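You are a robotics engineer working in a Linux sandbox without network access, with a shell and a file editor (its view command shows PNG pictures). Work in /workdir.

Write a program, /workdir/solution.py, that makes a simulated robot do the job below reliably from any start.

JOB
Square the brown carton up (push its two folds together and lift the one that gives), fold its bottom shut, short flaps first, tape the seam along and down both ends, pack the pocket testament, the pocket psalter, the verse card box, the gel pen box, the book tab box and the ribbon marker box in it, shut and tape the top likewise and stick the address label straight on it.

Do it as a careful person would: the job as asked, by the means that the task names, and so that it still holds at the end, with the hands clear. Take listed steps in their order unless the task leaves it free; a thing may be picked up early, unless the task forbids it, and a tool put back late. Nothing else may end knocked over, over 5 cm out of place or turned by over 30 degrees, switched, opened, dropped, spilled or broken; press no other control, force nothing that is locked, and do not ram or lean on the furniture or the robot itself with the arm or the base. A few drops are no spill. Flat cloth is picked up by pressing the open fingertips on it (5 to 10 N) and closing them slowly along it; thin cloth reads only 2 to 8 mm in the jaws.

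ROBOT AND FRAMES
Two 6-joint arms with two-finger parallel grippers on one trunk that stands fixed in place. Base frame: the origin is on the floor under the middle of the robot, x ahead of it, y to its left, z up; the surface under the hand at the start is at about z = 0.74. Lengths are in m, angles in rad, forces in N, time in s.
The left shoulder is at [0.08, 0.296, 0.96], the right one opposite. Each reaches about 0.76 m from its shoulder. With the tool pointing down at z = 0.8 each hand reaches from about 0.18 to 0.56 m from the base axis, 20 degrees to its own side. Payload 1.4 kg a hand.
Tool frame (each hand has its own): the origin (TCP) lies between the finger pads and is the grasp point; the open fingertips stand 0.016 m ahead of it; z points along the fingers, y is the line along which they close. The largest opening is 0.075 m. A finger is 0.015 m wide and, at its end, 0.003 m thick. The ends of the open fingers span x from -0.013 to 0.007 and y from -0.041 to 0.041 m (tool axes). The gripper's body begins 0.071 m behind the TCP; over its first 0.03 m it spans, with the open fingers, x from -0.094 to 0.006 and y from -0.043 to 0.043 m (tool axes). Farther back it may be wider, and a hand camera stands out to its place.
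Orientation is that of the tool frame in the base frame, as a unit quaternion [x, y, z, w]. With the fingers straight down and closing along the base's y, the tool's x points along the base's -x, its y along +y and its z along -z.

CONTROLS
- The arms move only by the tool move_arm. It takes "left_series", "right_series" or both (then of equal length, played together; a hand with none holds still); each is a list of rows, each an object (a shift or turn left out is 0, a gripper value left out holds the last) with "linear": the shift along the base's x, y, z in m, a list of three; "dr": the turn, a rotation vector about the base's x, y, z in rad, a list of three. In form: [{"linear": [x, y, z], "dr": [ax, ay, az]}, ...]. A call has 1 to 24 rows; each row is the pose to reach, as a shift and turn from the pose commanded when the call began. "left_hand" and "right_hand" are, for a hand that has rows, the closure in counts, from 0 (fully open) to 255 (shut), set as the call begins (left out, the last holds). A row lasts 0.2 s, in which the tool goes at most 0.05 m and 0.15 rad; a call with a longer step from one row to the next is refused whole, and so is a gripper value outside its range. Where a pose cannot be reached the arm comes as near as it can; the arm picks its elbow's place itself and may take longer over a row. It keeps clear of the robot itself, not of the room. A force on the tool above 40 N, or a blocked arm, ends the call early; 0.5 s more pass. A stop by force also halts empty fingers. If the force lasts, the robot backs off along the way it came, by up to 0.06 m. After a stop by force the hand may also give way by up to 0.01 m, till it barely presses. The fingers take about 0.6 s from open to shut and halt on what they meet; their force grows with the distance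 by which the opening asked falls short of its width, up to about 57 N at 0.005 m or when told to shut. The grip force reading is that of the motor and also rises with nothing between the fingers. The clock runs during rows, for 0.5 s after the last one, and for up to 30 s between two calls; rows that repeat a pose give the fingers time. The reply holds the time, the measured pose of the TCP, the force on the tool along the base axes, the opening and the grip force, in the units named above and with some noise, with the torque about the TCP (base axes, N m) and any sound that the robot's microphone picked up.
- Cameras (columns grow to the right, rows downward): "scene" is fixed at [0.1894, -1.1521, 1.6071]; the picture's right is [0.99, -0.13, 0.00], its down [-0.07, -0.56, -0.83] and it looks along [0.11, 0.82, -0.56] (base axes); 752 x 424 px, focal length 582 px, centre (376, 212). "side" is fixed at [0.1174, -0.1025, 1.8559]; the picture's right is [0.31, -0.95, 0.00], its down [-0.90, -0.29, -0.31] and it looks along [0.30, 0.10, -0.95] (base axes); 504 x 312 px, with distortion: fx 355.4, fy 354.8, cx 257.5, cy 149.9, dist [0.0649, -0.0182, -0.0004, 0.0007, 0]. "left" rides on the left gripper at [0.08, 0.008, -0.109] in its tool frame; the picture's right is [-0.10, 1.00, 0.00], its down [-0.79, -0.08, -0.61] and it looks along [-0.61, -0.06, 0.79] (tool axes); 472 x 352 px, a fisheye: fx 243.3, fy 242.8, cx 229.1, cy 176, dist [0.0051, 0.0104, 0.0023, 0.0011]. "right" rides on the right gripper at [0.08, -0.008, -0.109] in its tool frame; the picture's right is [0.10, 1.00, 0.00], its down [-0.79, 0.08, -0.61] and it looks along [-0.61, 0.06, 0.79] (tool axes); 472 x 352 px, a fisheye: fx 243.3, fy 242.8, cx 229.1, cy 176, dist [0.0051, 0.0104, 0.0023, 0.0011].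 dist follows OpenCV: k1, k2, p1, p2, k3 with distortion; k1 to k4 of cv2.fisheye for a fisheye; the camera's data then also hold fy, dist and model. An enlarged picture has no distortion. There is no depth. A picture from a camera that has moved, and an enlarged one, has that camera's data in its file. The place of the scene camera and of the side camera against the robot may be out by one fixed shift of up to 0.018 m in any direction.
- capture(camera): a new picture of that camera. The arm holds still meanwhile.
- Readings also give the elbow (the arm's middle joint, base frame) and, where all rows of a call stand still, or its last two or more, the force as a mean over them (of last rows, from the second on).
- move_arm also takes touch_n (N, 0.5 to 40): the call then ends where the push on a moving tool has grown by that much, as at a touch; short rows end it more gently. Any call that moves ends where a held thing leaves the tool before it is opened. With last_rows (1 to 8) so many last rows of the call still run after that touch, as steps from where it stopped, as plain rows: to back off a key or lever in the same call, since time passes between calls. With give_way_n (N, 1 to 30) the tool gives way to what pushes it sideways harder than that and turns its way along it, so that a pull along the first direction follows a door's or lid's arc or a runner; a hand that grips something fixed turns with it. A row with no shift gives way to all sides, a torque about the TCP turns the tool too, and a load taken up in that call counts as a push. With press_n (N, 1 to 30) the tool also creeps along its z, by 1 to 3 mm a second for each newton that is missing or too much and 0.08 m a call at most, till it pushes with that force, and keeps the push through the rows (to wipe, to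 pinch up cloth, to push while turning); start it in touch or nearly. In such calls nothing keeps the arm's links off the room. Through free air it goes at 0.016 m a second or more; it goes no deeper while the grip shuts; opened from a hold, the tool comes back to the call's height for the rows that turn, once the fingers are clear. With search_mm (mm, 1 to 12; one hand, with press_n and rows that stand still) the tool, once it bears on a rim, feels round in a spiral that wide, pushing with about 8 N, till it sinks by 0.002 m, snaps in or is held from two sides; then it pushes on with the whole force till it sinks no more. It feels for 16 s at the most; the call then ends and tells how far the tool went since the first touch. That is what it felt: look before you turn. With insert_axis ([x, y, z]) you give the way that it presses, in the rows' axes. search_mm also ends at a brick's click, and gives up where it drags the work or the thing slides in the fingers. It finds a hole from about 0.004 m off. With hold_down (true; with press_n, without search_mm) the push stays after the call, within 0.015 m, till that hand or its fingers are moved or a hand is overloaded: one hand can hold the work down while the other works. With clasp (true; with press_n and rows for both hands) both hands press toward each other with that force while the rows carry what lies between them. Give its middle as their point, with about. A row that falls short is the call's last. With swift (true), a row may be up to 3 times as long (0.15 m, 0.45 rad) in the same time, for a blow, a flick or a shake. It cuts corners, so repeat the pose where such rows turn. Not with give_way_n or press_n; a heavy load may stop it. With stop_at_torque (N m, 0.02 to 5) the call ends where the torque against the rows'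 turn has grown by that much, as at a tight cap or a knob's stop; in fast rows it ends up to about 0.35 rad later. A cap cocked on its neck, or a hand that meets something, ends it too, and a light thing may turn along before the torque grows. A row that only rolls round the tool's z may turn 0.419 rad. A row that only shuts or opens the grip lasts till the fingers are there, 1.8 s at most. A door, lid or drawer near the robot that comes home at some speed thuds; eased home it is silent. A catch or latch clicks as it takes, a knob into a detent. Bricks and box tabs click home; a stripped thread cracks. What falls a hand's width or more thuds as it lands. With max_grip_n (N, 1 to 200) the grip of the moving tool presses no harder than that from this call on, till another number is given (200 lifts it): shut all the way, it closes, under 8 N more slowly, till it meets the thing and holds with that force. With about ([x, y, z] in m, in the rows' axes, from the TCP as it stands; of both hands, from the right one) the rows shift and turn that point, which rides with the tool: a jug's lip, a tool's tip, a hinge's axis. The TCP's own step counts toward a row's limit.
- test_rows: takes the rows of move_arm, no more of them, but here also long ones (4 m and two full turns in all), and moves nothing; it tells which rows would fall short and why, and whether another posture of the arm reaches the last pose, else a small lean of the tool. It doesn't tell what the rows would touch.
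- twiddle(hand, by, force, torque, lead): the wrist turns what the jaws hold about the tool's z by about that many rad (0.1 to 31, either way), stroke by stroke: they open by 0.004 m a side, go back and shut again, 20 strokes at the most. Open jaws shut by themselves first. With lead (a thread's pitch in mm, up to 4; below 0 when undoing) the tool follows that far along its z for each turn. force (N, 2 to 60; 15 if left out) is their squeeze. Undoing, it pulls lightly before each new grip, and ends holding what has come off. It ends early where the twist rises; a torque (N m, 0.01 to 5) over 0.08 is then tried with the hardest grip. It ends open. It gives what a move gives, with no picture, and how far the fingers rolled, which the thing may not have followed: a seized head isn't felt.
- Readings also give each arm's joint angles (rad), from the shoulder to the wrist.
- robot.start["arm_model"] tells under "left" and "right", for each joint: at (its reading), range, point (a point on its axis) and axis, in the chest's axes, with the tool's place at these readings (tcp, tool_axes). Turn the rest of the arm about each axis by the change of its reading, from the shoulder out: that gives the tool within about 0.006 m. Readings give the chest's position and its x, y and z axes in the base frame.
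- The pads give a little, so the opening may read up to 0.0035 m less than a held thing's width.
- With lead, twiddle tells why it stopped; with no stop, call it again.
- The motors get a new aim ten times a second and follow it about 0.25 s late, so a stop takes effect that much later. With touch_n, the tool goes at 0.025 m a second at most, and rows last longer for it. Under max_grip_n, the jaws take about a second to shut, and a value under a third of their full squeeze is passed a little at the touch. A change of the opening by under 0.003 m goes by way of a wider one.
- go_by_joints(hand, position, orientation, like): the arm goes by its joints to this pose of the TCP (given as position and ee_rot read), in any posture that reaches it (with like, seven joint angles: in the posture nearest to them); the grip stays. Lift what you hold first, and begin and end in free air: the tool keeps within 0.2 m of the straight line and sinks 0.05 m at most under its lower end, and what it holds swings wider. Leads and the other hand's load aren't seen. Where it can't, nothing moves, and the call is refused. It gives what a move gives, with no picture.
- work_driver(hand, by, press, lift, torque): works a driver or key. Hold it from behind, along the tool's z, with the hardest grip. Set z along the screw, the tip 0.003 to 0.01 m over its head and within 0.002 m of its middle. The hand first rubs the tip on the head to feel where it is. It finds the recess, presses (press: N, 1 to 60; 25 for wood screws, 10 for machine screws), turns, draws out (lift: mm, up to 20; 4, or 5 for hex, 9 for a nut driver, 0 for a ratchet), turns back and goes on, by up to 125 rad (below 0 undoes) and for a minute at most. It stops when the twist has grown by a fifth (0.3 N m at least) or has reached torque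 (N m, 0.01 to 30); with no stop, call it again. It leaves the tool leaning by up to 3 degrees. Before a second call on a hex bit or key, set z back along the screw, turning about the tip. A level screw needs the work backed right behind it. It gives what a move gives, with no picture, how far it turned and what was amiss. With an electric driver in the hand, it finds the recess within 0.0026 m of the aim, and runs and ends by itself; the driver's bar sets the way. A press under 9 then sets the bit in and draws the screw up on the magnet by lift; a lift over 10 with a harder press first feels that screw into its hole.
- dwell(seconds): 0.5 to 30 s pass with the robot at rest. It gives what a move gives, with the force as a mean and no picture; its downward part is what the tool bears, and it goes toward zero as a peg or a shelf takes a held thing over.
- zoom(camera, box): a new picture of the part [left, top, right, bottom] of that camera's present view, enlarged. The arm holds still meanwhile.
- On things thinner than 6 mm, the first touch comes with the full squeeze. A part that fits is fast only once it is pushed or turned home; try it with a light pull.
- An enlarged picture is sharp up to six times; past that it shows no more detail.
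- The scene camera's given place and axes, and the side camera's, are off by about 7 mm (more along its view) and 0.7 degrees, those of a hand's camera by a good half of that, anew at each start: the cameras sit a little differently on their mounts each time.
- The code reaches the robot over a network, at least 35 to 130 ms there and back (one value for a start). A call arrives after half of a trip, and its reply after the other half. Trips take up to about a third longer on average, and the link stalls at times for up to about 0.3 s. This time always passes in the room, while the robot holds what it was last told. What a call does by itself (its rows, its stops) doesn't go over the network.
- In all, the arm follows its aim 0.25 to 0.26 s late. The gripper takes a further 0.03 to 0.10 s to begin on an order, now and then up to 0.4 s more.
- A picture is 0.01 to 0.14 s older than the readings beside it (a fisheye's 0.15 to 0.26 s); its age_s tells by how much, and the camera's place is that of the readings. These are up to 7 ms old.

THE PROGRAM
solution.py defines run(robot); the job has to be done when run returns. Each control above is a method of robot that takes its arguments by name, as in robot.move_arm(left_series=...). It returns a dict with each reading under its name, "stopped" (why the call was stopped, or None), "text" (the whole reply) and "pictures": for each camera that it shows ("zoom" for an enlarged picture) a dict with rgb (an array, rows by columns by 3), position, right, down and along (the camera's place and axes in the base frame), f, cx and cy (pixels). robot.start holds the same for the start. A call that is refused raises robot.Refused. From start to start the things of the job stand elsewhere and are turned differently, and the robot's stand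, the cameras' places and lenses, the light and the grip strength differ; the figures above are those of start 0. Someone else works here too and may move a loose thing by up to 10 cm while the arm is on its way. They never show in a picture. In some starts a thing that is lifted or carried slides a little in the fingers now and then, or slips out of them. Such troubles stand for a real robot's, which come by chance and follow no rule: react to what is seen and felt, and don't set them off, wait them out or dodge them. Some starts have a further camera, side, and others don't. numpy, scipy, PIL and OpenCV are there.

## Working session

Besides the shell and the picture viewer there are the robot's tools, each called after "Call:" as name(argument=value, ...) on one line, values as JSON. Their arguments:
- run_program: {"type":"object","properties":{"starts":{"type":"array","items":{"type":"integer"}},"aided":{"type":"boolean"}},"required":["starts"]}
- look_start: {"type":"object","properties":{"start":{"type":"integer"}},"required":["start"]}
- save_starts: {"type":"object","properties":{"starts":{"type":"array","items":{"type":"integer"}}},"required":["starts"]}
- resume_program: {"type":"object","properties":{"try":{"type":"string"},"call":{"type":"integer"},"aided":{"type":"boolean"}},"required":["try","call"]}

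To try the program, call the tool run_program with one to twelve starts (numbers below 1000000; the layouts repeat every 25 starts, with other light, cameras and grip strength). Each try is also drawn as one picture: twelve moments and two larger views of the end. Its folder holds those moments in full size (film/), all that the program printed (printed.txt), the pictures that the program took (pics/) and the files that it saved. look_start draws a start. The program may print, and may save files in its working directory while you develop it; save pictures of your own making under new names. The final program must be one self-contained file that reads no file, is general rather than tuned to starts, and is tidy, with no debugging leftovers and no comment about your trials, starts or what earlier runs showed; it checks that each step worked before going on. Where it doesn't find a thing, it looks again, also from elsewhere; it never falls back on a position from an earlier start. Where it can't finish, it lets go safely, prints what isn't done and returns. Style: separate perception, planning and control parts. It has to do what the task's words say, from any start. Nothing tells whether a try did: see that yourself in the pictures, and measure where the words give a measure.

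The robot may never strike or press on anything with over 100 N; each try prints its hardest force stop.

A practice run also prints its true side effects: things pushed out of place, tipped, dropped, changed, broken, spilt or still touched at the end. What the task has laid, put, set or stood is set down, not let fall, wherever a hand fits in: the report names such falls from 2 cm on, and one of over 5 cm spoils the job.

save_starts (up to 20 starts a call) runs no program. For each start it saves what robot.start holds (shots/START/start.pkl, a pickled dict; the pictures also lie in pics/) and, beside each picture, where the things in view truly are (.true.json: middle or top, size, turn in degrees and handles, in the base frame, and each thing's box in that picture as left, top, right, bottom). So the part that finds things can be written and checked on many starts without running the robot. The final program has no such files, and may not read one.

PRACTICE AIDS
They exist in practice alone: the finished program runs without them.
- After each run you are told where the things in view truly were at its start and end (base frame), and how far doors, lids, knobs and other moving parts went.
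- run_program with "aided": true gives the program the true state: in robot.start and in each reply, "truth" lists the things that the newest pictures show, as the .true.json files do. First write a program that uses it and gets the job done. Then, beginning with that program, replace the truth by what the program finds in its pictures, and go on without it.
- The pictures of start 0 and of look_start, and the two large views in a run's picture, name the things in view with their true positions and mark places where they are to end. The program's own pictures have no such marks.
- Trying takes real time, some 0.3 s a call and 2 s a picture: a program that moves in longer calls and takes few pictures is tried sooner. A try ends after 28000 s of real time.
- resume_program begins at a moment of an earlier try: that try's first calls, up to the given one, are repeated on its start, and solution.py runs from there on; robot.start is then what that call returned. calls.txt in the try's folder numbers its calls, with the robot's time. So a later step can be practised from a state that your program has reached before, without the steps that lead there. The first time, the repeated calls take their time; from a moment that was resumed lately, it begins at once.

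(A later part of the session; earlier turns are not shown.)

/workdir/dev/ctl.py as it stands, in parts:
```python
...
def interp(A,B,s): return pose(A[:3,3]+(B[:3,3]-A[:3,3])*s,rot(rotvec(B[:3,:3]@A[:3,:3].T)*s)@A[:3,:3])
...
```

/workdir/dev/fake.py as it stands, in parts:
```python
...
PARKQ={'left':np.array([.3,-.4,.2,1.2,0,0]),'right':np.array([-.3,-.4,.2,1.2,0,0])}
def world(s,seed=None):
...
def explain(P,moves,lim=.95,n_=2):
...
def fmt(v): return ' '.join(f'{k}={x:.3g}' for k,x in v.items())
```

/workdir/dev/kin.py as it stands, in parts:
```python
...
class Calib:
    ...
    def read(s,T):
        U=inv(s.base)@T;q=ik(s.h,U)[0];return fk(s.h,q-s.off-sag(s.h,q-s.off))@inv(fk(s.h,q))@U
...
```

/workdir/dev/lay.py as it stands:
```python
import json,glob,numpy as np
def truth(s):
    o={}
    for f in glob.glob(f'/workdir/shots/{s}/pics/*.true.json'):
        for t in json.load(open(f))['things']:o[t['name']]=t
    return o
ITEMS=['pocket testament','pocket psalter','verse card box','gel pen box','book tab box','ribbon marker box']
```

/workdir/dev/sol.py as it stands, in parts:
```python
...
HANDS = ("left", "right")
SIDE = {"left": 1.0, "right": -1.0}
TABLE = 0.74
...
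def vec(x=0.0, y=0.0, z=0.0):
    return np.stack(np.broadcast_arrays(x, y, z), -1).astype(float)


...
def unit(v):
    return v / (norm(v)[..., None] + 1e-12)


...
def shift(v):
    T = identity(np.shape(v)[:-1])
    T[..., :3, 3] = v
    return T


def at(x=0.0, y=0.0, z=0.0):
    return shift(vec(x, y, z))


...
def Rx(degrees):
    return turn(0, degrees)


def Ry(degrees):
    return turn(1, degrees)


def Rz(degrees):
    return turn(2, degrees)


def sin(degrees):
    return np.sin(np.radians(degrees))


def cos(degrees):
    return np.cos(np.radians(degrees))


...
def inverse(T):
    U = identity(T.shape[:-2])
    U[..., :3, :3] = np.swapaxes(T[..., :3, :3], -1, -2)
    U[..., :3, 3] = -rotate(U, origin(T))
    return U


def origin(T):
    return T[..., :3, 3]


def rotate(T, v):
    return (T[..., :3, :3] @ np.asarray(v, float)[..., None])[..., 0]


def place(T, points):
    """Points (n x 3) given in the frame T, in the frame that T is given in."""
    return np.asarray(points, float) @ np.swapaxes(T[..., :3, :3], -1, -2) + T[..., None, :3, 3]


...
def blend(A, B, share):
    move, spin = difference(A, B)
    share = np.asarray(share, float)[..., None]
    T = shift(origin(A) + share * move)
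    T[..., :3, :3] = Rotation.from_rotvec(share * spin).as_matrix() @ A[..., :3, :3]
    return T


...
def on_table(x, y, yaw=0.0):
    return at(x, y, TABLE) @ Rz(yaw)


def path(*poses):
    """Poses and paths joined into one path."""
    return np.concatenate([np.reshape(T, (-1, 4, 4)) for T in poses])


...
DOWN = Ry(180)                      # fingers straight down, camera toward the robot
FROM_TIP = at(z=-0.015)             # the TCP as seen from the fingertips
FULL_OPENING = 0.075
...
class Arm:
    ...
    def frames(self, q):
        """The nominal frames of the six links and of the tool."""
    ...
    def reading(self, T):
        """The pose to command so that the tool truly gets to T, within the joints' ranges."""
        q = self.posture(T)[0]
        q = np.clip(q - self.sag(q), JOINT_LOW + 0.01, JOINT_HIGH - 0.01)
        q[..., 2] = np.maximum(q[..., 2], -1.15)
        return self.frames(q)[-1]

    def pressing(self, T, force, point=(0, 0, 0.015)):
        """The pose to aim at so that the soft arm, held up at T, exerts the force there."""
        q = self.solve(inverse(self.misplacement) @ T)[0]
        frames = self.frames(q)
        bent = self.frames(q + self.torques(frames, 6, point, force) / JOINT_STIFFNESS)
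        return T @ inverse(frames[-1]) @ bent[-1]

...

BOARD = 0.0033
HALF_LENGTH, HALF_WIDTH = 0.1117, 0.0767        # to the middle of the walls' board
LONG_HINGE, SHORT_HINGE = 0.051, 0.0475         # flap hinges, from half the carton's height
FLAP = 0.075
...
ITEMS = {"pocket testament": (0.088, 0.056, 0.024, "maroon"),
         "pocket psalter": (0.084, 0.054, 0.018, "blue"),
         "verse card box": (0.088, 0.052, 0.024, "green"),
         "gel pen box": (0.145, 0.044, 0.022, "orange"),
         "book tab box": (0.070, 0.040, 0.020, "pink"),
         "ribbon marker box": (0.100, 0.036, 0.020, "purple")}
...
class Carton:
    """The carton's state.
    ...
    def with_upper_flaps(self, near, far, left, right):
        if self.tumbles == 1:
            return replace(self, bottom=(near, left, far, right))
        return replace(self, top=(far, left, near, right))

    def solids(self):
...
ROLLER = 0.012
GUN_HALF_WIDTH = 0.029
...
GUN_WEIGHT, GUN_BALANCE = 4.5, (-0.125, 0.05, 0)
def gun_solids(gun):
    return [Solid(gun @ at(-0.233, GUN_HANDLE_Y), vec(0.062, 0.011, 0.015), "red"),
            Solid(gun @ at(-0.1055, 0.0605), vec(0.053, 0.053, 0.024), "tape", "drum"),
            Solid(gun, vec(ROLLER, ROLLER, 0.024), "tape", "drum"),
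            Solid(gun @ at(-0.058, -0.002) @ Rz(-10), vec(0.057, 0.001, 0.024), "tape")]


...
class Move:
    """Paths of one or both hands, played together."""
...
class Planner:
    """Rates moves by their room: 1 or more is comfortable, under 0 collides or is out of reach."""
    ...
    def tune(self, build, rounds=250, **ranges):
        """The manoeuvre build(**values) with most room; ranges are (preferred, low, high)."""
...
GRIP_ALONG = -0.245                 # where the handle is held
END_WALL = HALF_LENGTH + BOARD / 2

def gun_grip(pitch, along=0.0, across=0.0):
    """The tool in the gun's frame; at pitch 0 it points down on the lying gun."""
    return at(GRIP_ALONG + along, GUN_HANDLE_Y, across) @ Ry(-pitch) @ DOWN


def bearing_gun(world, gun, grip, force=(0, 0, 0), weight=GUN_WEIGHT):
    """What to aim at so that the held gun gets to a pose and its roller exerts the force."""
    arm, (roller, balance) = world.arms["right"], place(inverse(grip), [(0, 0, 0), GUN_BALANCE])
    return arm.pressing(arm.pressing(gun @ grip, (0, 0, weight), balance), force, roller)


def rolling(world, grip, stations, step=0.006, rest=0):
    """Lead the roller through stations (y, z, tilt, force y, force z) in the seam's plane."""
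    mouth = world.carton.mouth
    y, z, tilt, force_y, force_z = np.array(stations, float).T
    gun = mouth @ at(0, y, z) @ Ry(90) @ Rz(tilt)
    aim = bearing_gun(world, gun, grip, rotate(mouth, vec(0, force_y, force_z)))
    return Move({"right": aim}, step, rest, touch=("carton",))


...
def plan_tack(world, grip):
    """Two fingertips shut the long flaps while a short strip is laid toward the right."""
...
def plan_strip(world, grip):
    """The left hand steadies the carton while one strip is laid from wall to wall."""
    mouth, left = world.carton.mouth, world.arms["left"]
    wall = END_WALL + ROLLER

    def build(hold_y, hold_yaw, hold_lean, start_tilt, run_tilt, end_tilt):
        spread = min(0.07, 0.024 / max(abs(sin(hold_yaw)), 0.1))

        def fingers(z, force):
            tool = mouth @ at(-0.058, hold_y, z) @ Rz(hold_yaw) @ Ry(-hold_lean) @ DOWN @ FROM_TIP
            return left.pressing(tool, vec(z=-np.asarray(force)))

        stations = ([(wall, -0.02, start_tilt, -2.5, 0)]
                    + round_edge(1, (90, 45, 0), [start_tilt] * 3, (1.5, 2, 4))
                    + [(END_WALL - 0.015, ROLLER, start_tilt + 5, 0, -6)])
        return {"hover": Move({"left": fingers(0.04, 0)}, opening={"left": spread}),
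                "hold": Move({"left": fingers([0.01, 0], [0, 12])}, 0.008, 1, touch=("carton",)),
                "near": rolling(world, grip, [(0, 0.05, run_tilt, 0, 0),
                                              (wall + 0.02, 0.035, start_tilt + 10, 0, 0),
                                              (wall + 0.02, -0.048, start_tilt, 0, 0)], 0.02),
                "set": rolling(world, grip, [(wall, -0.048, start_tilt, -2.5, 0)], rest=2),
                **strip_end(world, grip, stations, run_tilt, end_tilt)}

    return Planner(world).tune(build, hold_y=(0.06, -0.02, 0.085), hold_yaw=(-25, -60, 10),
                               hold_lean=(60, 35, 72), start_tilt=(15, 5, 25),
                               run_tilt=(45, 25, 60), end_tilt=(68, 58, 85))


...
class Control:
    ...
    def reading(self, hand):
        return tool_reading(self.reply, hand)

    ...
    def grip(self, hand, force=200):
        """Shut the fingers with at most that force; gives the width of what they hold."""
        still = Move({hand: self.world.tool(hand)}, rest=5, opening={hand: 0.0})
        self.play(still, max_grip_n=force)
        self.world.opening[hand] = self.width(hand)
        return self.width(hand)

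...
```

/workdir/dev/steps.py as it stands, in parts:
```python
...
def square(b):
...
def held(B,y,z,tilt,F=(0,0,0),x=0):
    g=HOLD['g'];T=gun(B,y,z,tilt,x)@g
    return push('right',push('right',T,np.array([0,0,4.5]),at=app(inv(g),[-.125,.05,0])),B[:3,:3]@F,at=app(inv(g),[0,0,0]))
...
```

```bash
cd /workdir
cat > src/52_plan_carton.py <<'E'
# ======================================================================================
# Planning: squaring, tumbling and shutting the carton
# ======================================================================================

WORK_PLACE = (0.40, -0.05, 3.0)     # x, y and yaw at which both hands reach the carton best
LEFT_FOLD = 0.114


def wall_corner(angle):
    """Where the right fold is (y, z) when the short walls stand at that angle."""
    return -0.108 - 0.15 * cos(angle), 0.003 + 0.15 * sin(angle)


def brace(ground, pitch, y=LEFT_FOLD, z=0.0):
    """The left hand's shut fingers, set on the table against the left fold."""
    return ground @ at(0, y, z + 0.005 * sin(pitch)) @ Rx(-35) @ Ry(-pitch) @ DOWN @ at(y=0.002) @ FROM_TIP


def prop(ground, y, z, roll, pitch, depth=0.0):
    """The right hand's shut fingers, their flank against the right fold."""
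    return ground @ at(0, y, z) @ Rx(roll) @ Ry(-pitch) @ DOWN @ at(0, -0.003 - 0.18 * depth, depth) @ FROM_TIP


def plan_crack(world, forces):
    """Push the folds together, ever harder, while lifting the right one; then work the creases."""
    ground, (left, right) = world.carton.ground, world.arms.values()
    work = dict(touch=("table",), ignore=("carton",))

    def build(left_pitch, right_pitch):
        def squeeze(lift, force):
            push = rotate(ground, unit(vec(0, 0.37, -lift - 0.005))) * force
            return {"left": left.pressing(brace(ground, left_pitch), -push),
                    "right": right.pressing(prop(ground, -0.256, 0.004 + lift, -5, right_pitch), push)}

        angle = np.r_[15:76:5, 70:29:-10]
        force = np.r_[np.interp(angle[:13], [15, 30, 50], [18, 12, 5]), [1] * 5]
        y, z = wall_corner(angle)
        push = rotate(ground, unit(vec(0, LEFT_FOLD - y, 0.003 - z))) * force[:, None]
        share = (angle - 15) / 75
        arc = prop(ground, y - 0.001, z, -5 - 10 * share, right_pitch + (12 - right_pitch / 2) * share,
                   0.004 - 0.002 * share)
        return {"hover": Move({"left": brace(ground, left_pitch, 0.125, 0.05),
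                               "right": prop(ground, -0.275, 0.06, 0, right_pitch)},
                              opening=dict.fromkeys(HANDS, 0.0)),
                "lower": Move({"left": brace(ground, left_pitch, z=0.012),
                               "right": prop(ground, -0.272, 0.004, 0, right_pitch)}, 0.02, **work),
                "brace": Move({"left": brace(ground, left_pitch, z=-0.001)}, 0.004, 1, **work),
                "meet": Move({"right": prop(ground, -0.253, 0.004, 0, right_pitch)}, 0.005, 1, **work),
                "load": Move(squeeze(0, 6), 0.008, **work),
                **{force: Move(squeeze(0.025, force), 0.008, **work) for force in forces},
                "crease": Move({"left": left.pressing(brace(ground, left_pitch, z=0 * z), -push * (1, 1, 0)),
                                "right": right.pressing(arc, push)}, 0.016, **work),
                "free": Move({"right": shift(rotate(ground, vec(0, -0.015, [0, 0.05]))) @ arc[-1]}, **work)}

    return Planner(world).tune(build, left_pitch=(0, 0, 25), right_pitch=(0, 0, 25))


def plan_raise(world):
    """Straddle the lifted fold and carry it past upright, so that it springs back square."""
    start, (left, right) = world.carton.ground, world.arms.values()
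    first = world.carton.wall
    work = dict(touch=("table",), ignore=("carton",))

    def build(slide, left_pitch, right_pitch):
        end = on_table(start[0, 3], start[1, 3] - slide)

        def fork(ground, angle, roll, lift=0.0, back=0.0):
            y, z = wall_corner(angle)
            return (ground @ at(0, y + 0.043 - back, z + 0.002 + lift) @ Rx(roll) @ Ry(-right_pitch)
                    @ DOWN @ at(-0.004, -0.025) @ FROM_TIP)

        def over(angle, down, sideways=0.0):
            tool = fork(end, angle, np.interp(angle, [100, 135], [25, 10]))
            return {"right": right.pressing(tool, vec(0, sideways, -down))}

        up = np.linspace(first, 100, 24)
        ground = blend(start, end, np.interp(up, [55, 92], [0, 1]))
        lift = np.interp(up, [45, 55, 92, 100], [0, 0.008, 0.008, 0])
        push = rotate(ground, vec(y=np.interp(up, [30, 50, 90], [2, 6, 4])))
        carry = fork(ground, up, 25, 0.005 + lift, np.interp(up, [60, 90], [-0.008, 0]))
        on, back = np.arange(103, 137, 3), np.arange(135, 89, -5)
        return {"hover": Move({"right": fork(start, first, 25, 0.04, 0.01)}, opening={"right": 0.05}, **work),
                "lower": Move({"right": fork(start, first, 25, 0.005, 0.01)}, 0.02, **work),
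                "raise": Move({"left": left.pressing(brace(ground, left_pitch, z=lift), -push),
                               "right": right.pressing(carry, push)}, 0.01, 1, **work),
                "pin": Move(over(101, 13, 2.5), 0.005, 1, **work),
                "clear": Move({"left": at(0, [0.015, 0.05, 0.16], [0.015, 0.1, 0.14])
                               @ brace(end, left_pitch)}, **work),
                "over": Move(over(on, np.interp(on, [100, 135], [13, 10]),
                                  np.interp(on, [100, 120], [2.5, 0])), 0.012, 2, **work),
                "back": Move(over(back, np.interp(back, [90, 135], [1, 5])), 0.015, **work),
                "free": Move({"right": at(0, [-0.02, -0.1], 0.045) @ over(90, 0)["right"]}, 0.015, **work)}

    wanted = float(np.clip(start[1, 3] - WORK_PLACE[1], 0.04, 0.07))
    return Planner(world).tune(build, slide=(wanted, 0.02, 0.09), left_pitch=(0, 0, 25),
                               right_pitch=(10, 5, 25))


def plan_tumble(world, zone):
    """Clasp the carton by its short walls and give it a quarter turn, top away from the robot.

    zone: the least and greatest x, then y, at which it may be set down.
    """
    carton = world.carton
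    wall = HALF_LENGTH + BOARD / 2
    work = dict(ignore=("carton",))

    def build(x, y, yaw, height, left_dip, right_dip, left_cone, right_cone, cone_gain):
        goal = replace(carton, ground=on_table(x, y, yaw), tumbles=carton.tumbles + 1)
        grasps = {"left": (left_dip, left_cone), "right": (right_dip, right_cone)}

        def hands(share, gap=0.0, force=0.0, lift=0.0):
            share = np.asarray(share, float)
            body = at(z=lift) @ blend(carton.middle, goal.middle, share) @ Ry(90 * share)
            paths = {}
            for hand, (dip, cone) in grasps.items():
                s = SIDE[hand]
                tool = (body @ at(0, s * (wall + np.asarray(gap)), height) @ Ry(dip - 90)
                        @ Rx(s * (cone + cone_gain * share - 90)) @ Rz(90 * s) @ DOWN
                        @ at(-0.006) @ FROM_TIP)
                paths[hand] = world.arms[hand].pressing(tool, rotate(body, vec(y=-s * force)))
            return paths

        share = np.linspace(0, 1, 7)
        corners = np.concatenate([corners_of(solid) for solid in carton.solids()])
        swept = place(blend(carton.middle, goal.middle, share) @ Ry(90 * share)
                      @ inverse(carton.middle), corners)
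        lift = TABLE + 0.02 - swept[..., 2].min(1)
        return {"hover": Move(hands(0, 0.03, lift=0.02), opening=dict.fromkeys(HANDS, 0.057)),
                "near": Move(hands(0, 0.012), 0.02, **work),
                "clasp": Move(hands(0, force=6.5), 0.006, 2, **work),
                "turn": Move(hands(share, force=6.5, lift=lift), 0.015, **work),
                "land": Move(hands(1, force=6.5, lift=-0.001), 0.004, 1, **work),
                "free": Move(hands([1, 1], [0.015, 0.03], lift=[0.003, 0.03]), 0.012, **work)}

    x, y = np.clip(WORK_PLACE[:2], zone[::2], zone[1::2])
    standing = carton.tumbles % 2
    return Planner(world).tune(
        build, 400, x=(x, *zone[:2]), y=(y, *zone[2:]), yaw=(WORK_PLACE[2], -3, 8),
        height=(0.005, -0.01, 0.012) if standing else (0.03, 0.01, 0.042),
        left_dip=(38, 10, 65), right_dip=(28, 10, 65), left_cone=(35, 25, 50),
        right_cone=(35, 25, 50), cone_gain=(5, -5, 20))


def plan_flaps(world, left_fold, right_fold):
    """Fold the short flaps in, past level where there is room, then the near and far long flaps."""
    carton = world.carton
    hinges = carton.middle @ at(z=LONG_HINGE)

    def build(left_pitch, right_pitch, near_pitch, far_pitch, far_lean):
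        def short(hand, angle, loaded=True, x=-0.025):
            s, angle = SIDE[hand], np.asarray(angle, float)
            along, out = vec(0, -s * sin(angle), cos(angle)), vec(0, s * cos(angle), sin(angle))
            spot = vec(x, s * HALF_LENGTH, SHORT_HINGE - LONG_HINGE) + 0.052 * along + 0.003 * out
            lean = np.interp(angle, [0, 90, 150], [42, 18, 8])
            pitch = left_pitch if hand == "left" else right_pitch
            tool = hinges @ shift(spot) @ Rx(-s * lean) @ Ry(-pitch) @ DOWN @ FROM_TIP
            force = loaded * np.clip(angle / 8, 0, 3.5)
            return world.arms[hand].pressing(tool, -rotate(hinges, out) * force[..., None])

        def long(hand, angle, force=0.0):
            s, angle = SIDE[hand], np.asarray(angle, float)
            along, out = vec(s * sin(angle), 0, cos(angle)), vec(-s * cos(angle), 0, sin(angle))
            spot = (vec(-s * HALF_WIDTH, s * np.interp(angle, [30, 90], [0.015, 0.055]))
                    + 0.06 * along + (0.002 + 0.006 * cos(angle))[..., None] * out)
            lean, pitch = (50, near_pitch) if hand == "left" else (far_lean, far_pitch)
            tool = hinges @ shift(spot) @ Rx(-s * lean) @ Ry(-pitch) @ DOWN @ FROM_TIP
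            force = np.clip(angle / 10, 0, force)
            return world.arms[hand].pressing(tool, -rotate(hinges, out) * force[..., None])

        def folding(end):
            return np.r_[np.linspace(-5, 90, 9), np.linspace(90, end, 7)[1:]]

        work = dict(ignore=("carton",))
        holding = short("right", 92, x=0.0)
        return {"hover": Move({hand: at(y=0.03 * SIDE[hand]) @ short(hand, 0) for hand in HANDS},
                              opening=dict.fromkeys(HANDS, 0.0)),
                "short": Move({"left": short("left", folding(left_fold)),
                               "right": short("right", folding(right_fold),
                                              x=np.interp(right_fold, [92, 120], [0, -0.025]))},
                              0.012, 18, **work),
                "out": Move({"left": path(short("left", [130, 110, 90], False),
                                          at(0, 0.02, 0.11) @ short("left", 90, False)),
                             "right": path(short("right", np.minimum(right_fold, [130, 110]),
                                                 x=np.interp(right_fold, [92, 120], [0, -0.02])),
                                           holding, holding)}, 0.03, **work),
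                "across": Move({"left": at(z=[0.05, 0]) @ long("left", -14)}, **work),
                "lock": Move({"left": long("left", [0, 15, 30, 42], 4)}, 0.008, 1, **work),
                "near": Move({"left": long("left", [45, 52, 70, 90], 7),
                              "right": at([0.005, 0.02, 0.05, 0.08], -0.01, [0.04, 0.09, 0.115, 0.115])
                              @ holding}, 0.025, **work),
                "beyond": Move({"right": at(z=[0.05, 0]) @ long("right", -14)}, **work),
                "catch": Move({"right": long("right", [0, 15, 30, 42], 4)}, 0.008, 1, **work),
                "far": Move({"right": long("right", [60, 75, 90], 5)}, 0.01, 15, **work),
                "free": Move({hand: path(long(hand, [75, 60, 45, 25]), at(z=0.05) @ long(hand, 20))
                              for hand in HANDS}, 0.015, **work)}

    return Planner(world).tune(build, left_pitch=(12, 8, 22), right_pitch=(12, 8, 16),
                               near_pitch=(25, 10, 35), far_pitch=(5, 0, 15), far_lean=(50, 35, 60))
E
cat > src/56_plan_goods.py <<'E'
# ======================================================================================
# Planning: the goods and the label
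# ======================================================================================

# Two piles at the carton's right end, each listed from the bottom up, with its x in the carton.
PILES = ((-0.030, ("pocket testament", "verse card box", "pocket psalter")),
         (0.036, ("gel pen box", "ribbon marker box", "book tab box")))
FLOOR = 0.009                       # the carton's floor over the table
TIP_HEIGHT = 0.009                  # of the fingertips over the underside of what they hold


def item_grip(pitch, along):
    """The tool in the item's frame, leaning so that hand and camera fit into the carton."""
    return at(along, 0, TIP_HEIGHT) @ Ry(-pitch) @ DOWN @ FROM_TIP


def plan_pick(world, name):
    length, width = ITEMS[name][:2]
    planner = Planner(world)

    def tuned(ground):
        def build(pitch, roll):
            tool = ground @ Rx(roll) @ item_grip(pitch, max(0.012, length / 2 - 0.035))
            return {"hover": Move({"left": at(z=0.055) @ tool},
                                  opening={"left": min(FULL_OPENING, width + 0.022)}),
                    "lower": Move({"left": tool}, 0.015, 1, touch=("table", *world.items),
                                  ignore=(name,))}

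        return planner.tune(build, 60, pitch=(35, 31, 40), roll=(0, -8, 8))

    return max((tuned(world.items[name] @ Rz(yaw)) for yaw in (0, 180)), key=lambda p: p.room)


def plan_drag(world, name, goal):
    """Press the fingertips on an item and draw it over the table to a place (x, y)."""
    ground, height = world.items[name], ITEMS[name][2]
    arm = world.arms["left"]
    outward = origin(ground) - origin(arm.foot)
    bearing = np.degrees(np.arctan2(outward[1], outward[0]))
    way = vec(*goal, TABLE) - origin(ground)

    def build(pitch, yaw):
        def finger(share, z, force):
            tool = (shift(origin(ground) + share * way) @ at(z=height + z) @ Rz(bearing + yaw)
                    @ Ry(-pitch) @ DOWN @ at(-0.006) @ FROM_TIP)
            return {"left": arm.pressing(tool, vec(z=-force) + 0.4 * force * share * unit(way))}

        return {"hover": Move(finger(0, 0.04, 0), opening={"left": 0.02}),
                "press": Move(finger(0, 0, 6), 0.008, 1, ignore=(name,)),
                "draw": Move(finger(1, 0, 6), 0.012, ignore=(name,)),
                "free": Move(finger(1, 0.05, 0), 0.015, ignore=(name,))}

    return Planner(world).tune(build, pitch=(30, 0, 62), yaw=(0, -40, 40))


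def plan_stow(world, name, grip, pile_x, pile_height):
    """Lower the held item on its pile, the hand leaning away from the nearer long wall."""
    length, width = ITEMS[name][:2]
    floor = world.carton.ground @ at(z=FLOOR + pile_height)
    side = np.sign(pile_x)
    nearest_end = length / 2 - HALF_LENGTH + 0.008

    def build(y, lean, entry_x, entry_y, entry_lean):
        def tool(x, y, z, lean):
            return floor @ at(x, y, z + abs(sin(lean)) * width / 2) @ Ry(-lean) @ Rz(-90) @ grip

        rim = 2 * LONG_HINGE + FLAP - pile_height
        way = blend(tool(entry_x, y + entry_y, rim + 0.025, entry_lean),
                    tool(pile_x, y, 0.03, side * lean), np.linspace(0, 1, 9))
        inside = dict(touch=("carton", "table"))
        return {"hover": Move({"left": way[0]}, **inside),
                "enter": Move({"left": way[1:]}, 0.02, **inside),
                "land": Move({"left": tool(pile_x, y, 0.002, side * lean)}, 0.007, 1, **inside),
                "free": Move({"left": way[::-1]}, 0.03, opening={"left": width + 0.007}, **inside)}

    return Planner(world).tune(build, y=(max(-0.052, nearest_end), nearest_end, -0.02),
                               lean=(10, 0, 18), entry_x=(pile_x / 3, -0.03, 0.03),
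                               entry_y=(0.005, 0, 0.04), entry_lean=(5, -10, 25))


def plan_peel(world):
    """Pinch the label's free end, one finger over and one under it, and lift it off."""
    def build(pitch, yaw):
        def pinch(x, z):
            return {"right": world.feeder @ at(-0.03) @ Rz(yaw) @ at(x, 0, z) @ Ry(pitch - 90)
                    @ Rz(-90) @ DOWN @ FROM_TIP}

        return {"hover": Move(pinch(-0.04, 0.04), opening={"right": 0.031}),
                "enter": Move(pinch([-0.04, 0], 0), 0.01, 2, touch=("feeder",)),
                "peel": Move(pinch([0, 0.01, 0, 0], [0.02, 0.045, 0.08, 0.13]), 0.006,
                             touch=("feeder",))}

    return Planner(world).tune(build, pitch=(30, 25, 48), yaw=(0, -35, 35))


LABEL_X = -0.039                    # the middle of the near long flap


def plan_label(world, pitch, yaw):
    """Lay the label along the near flap, far end first; the left hand presses it on."""
    mouth, left = world.carton.mouth, world.arms["left"]
    work = dict(touch=("carton",))

    def build(y, lean, forward):
        def lay(back, z):
            return {"right": mouth @ at(LABEL_X, y - 0.03) @ Rz(yaw) @ at(0, -np.asarray(back), z)
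                    @ Rx(90 - pitch) @ DOWN @ FROM_TIP}

        def press(along, z, force):
            tool = (mouth @ at(LABEL_X, y + np.asarray(along), z) @ Rz(forward) @ Rx(-lean) @ Rz(-90)
                    @ DOWN @ FROM_TIP)
            return left.pressing(tool, vec(z=-np.asarray(force)))

        dabs = [press(along, [0.015, 0.004, 0.015], [0, 8, 0]) for along in (0.015, -0.01, -0.035)]
        return {"hover": Move({**lay(-0.015, 0.09), "left": press(0.13, 0.06, 0)},
                              opening={"left": 0.036}),
                "lay": Move(lay([-0.015, -0.005, 0], [0.045, 0.025, 0.005]), 0.007, 1, **work),
                "press": Move({"left": press(0.038, [0.03, 0.004], [0, 8])}, 0.01, 1, **work),
                "open": Move(lay(0, 0.016), rest=3, opening={"right": 0.025}, **work),
                "out": Move(lay([0.045, 0.08, 0.15], [0.025, 0.035, 0.06]), 0.008, **work),
                "dab": Move({"left": path(press(0.038, 0.015, 0), *dabs)}, 0.008, **work),
                "free": Move({"left": press(0, 0.06, 0)}, **work)}

    return Planner(world).tune(build, y=(0, -0.03, 0.03), lean=(45, 30, 60), forward=(0, -10, 30))
E
python3 - <<'E'
s=open('/workdir/src/54_plan_tape.py').read()
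s=s.replace('''def rolling(''','''def reared(gun, angle, slide=0.0):
    """The lying gun with its handle raised by that angle, the roller's end still on the table."""
    foot = at(ROLLER, 0, -GUN_HALF_WIDTH)
    return gun @ at(slide) @ foot @ Ry(angle) @ inverse(foot)


def plan_take_gun(world):
    """Grip the handle lightly and rear the gun up, so that it swivels to the working grip."""
    gun, arm = world.gun, world.arms["right"]
    work = dict(touch=("table",), ignore=("gun",))

    def build(pitch, rear, slide):
        share = np.linspace(0, 1, 18)[1:]
        swivel = reared(gun, rear * share, slide * share) @ gun_grip(pitch + (WORK_PITCH - pitch) * share)
        return {"hover": Move({"right": at(z=0.07) @ gun @ gun_grip(pitch)}, opening={"right": 0.05}),
                "lower": Move({"right": gun @ gun_grip(pitch)}, 0.02, 1, touch=("table", "gun")),
                "swivel": Move({"right": arm.pressing(swivel, (0, 0, GUN_WEIGHT / 2))}, 0.015, 2, **work),
                "lift": Move({"right": at(z=0.06) @ swivel[-1]}, 0.015, **work)}

    return Planner(world).tune(build, pitch=(20, 8, 35), rear=(62, 50, 76), slide=(0, -0.03, 0.08))


def plan_put_gun(world, home, held):
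    """The reverse of taking it; held is the measured grip's pitch, along and across."""
    arm = world.arms["right"]
    work = dict(touch=("table",))

    def build(pitch, rear, slide):
        share = np.linspace(1, 0, 18)
        guns = reared(home, rear * share, slide * share)
        swivel = guns @ gun_grip(pitch + (held[0] - pitch) * share, *held[1:])
        return {"hover": Move({"right": bearing_gun(world, at(z=0.045) @ guns[0], gun_grip(*held))}),
                "land": Move({"right": swivel[0]}, 0.008, 2, **work),
                "swivel": Move({"right": arm.pressing(swivel, (0, 0, 1.5))}, 0.015, 2, **work),
                "free": Move({"right": at(z=0.08) @ swivel[-1]}, 0.03, opening={"right": 0.05}, **work)}

    return Planner(replace(world, load={})).tune(build, pitch=(20, 8, 35), rear=(62, 50, 76),
                                                 slide=(0, -0.03, 0.08))


def rolling(''').replace("END_WALL = HALF","WORK_PITCH = 142                    # the grip's pitch at which both end walls are within reach\nEND_WALL = HALF")
s=s.replace("hold_y=(0.06, -0.02, 0.085), hold_yaw=(-25, -60, 10),\n                               hold_lean=(60, 35, 72)","hold_y=(0.065, -0.02, 0.075), hold_yaw=(-30, -60, 10),\n                               hold_lean=(70, 35, 72)")
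open('/workdir/src/54_plan_tape.py','w').write(s)
s=open('/workdir/src/30_things.py').read()
s=s.replace('''BOARD = 0.0033''','''UNIT_BOX = np.array([(x, y, z) for z in (-1, 1) for x in (-1, 1) for y in (-1, 1)], float)
UNIT_DRUM = np.array([(cos(a), sin(a), z) for z in (-1, 1) for a in range(0, 360, 12)])


def corners_of(solid):
    return place(solid.pose, solid.half * (UNIT_DRUM if solid.form == "drum" else UNIT_BOX))


BOARD = 0.0033''')
open('/workdir/src/30_things.py','w').write(s)
E
cat > dev/feas.py <<'E'
from fake import *
def after(w,plan):
    for m in plan.moves.values():
        w.opening.update(m.opening)
        for h,p in m.paths.items(): w.aim[h]=w.arms[h].reading(path(p)[-1])
def park(w):
    for h in HANDS:w.aim[h]=w.arms[h].frames(PARKQ[h])[-1]
which=sys.argv[1]
for s in map(int,sys.argv[2:]):
    w=world(s,s);o=[];t=time.time()
    def rep(n,p,lim=.6):
        o.append(f'{n} {p.room:.1f}'+(' <'+explain(Planner(w),p.moves,p.room+.01,1)+'>' if p.room<lim else ''));return p
    x,y,_=origin(w.carton.ground);zone=(x-.06,x+.05,y-.12,y-.01)
    if 's' in which:
        after(w,rep('crack',plan_crack(w,(14,20,26))));w.carton=replace(w.carton,wall=23);rep('raise',plan_raise(w))
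    w.carton=Carton(on_table(x,y-np.clip(y+.05,.04,.07)),0,90);park(w)
    for k in range(3):
        v=dict(zip('xy',np.clip(WORK_PLACE[:2],zone[::2],zone[1::2])),yaw=3)
        if 't' in which: v=rep('tum',plan_tumble(w,zone)).values
        w.carton=replace(w.carton,ground=on_table(v['x'],v['y'],v['yaw']),tumbles=k+1)
        if k==1:continue
        if k==2 and 'p' in which:
            for px,names in PILES:
                n=names[0];g=item_grip(35,max(0.012,ITEMS[n][0]/2-0.035));w.opening['left']=ITEMS[n][1];p=rep('stow',plan_stow(w,n,g,px,0));o.append(fmt(p.values))
        if 'f' in which: rep('flap',plan_flaps(w,146,146 if k==0 else 92))
        w.carton=w.carton.with_upper_flaps(90,90,90,90)
        if 'g' in which:
            rep('take',plan_take_gun(w));g=gun_grip(140);w2=replace(w,gun=None,load={'right':gun_solids(inverse(g))},aim=dict(w.aim,right=w.arms['right'].frames(np.array([-.8,-.4,-.2,.6,0,0]))[-1]));w,w2=w2,w
            rep('tack',plan_tack(w,g));rep('strip',plan_strip(w,g));w=w2
    if 'l' in which: p=rep('peel',plan_peel(w));o.append(fmt(p.values));rep('label',plan_label(w,**p.values))
    print(s,f"({v['x']:.2f},{v['y']:.2f}) {time.time()-t:.0f}s",' '.join(o))
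E
tools/py dev/feas.py stpfgl 10 3 22
```

```text
10 (0.42,-0.02) 16s crack 0.2 <brace:l.free[0]=0.16> raise 0.3 <raise:l.free[0]=0.31> tum 1.2 flap 1.1 take 2.2 tack 1.2 strip 1.0 tum 1.0 tum 1.0 stow 0.6 y=-0.0597 lean=12.2 entry_x=-0.00571 entry_y=0.00524 entry_lean=4.89 stow 1.2 y=-0.0312 lean=16.6 entry_x=-0.00426 entry_y=0 entry_lean=5 flap 1.4 take 2.2 tack 1.1 strip 1.0 peel 2.9 pitch=30 yaw=0 label 1.0
3 (0.36,-0.07) 24s crack 0.0 <lower:r.free[0]=0.04> raise 0.8 tum 0.9 flap 1.4 take -1.6 <lower:r.free[0]=-1.65> tack 1.0 strip 1.0 tum 1.0 tum 1.0 stow 0.9 y=-0.0582 lean=13.7 entry_x=-0.00333 entry_y=0.00371 entry_lean=4.45 stow 1.2 y=-0.0312 lean=16.6 entry_x=-0.00426 entry_y=0 entry_lean=5 flap 1.4 take -1.6 <lower:r.free[0]=-1.65> tack 1.0 strip 1.0 peel 1.6 pitch=32.7 yaw=11.8 label 1.3
22 (0.44,-0.07) 29s crack -0.5 <lower:r.free[0]=-0.47> raise 0.4 <lower:r.free[0]=0.36> tum 0.8 flap -1.3 <near:r.joint[3]=-1.26[ 15  56 -76  95 -14  17]> take 2.2 tack 1.2 strip 1.0 tum 1.0 tum 1.0 stow 0.9 y=-0.0572 lean=13.9 entry_x=0.00694 entry_y=0.00572 entry_lean=13.3 stow 1.2 y=-0.0312 lean=16.6 entry_x=0.0165 entry_y=0 entry_lean=20.9 flap 1.0 take 2.2 tack 1.2 strip 1.0 peel 2.9 pitch=30 yaw=0 label 1.3
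```

```bash
cd /workdir; wc -l src/*.py dev/*.py
```

```text
    22 src/00_head.py
   124 src/10_geometry.py
   141 src/20_arm.py
   151 src/30_things.py
     4 src/40_perception.py
   152 src/50_planning.py
   199 src/52_plan_carton.py
   136 src/54_plan_tape.py
   124 src/56_plan_goods.py
    78 src/60_control.py
   107 dev/ctl.py
    29 dev/fake.py
    31 dev/feas.py
    64 dev/kin.py
     7 dev/lay.py
  1149 dev/sol.py
   108 dev/steps.py
    33 dev/t1.py
    18 dev/t10.py
    15 dev/t11.py
    14 dev/t12.py
    18 dev/t13.py
    10 dev/t14.py
    28 dev/t2.py
    23 dev/t3.py
    17 dev/t4.py
    15 dev/t5.py
     9 dev/t6.py
    18 dev/t7.py
    19 dev/t8.py
    18 dev/t9.py
    85 dev/vis.py
  2966 total
```

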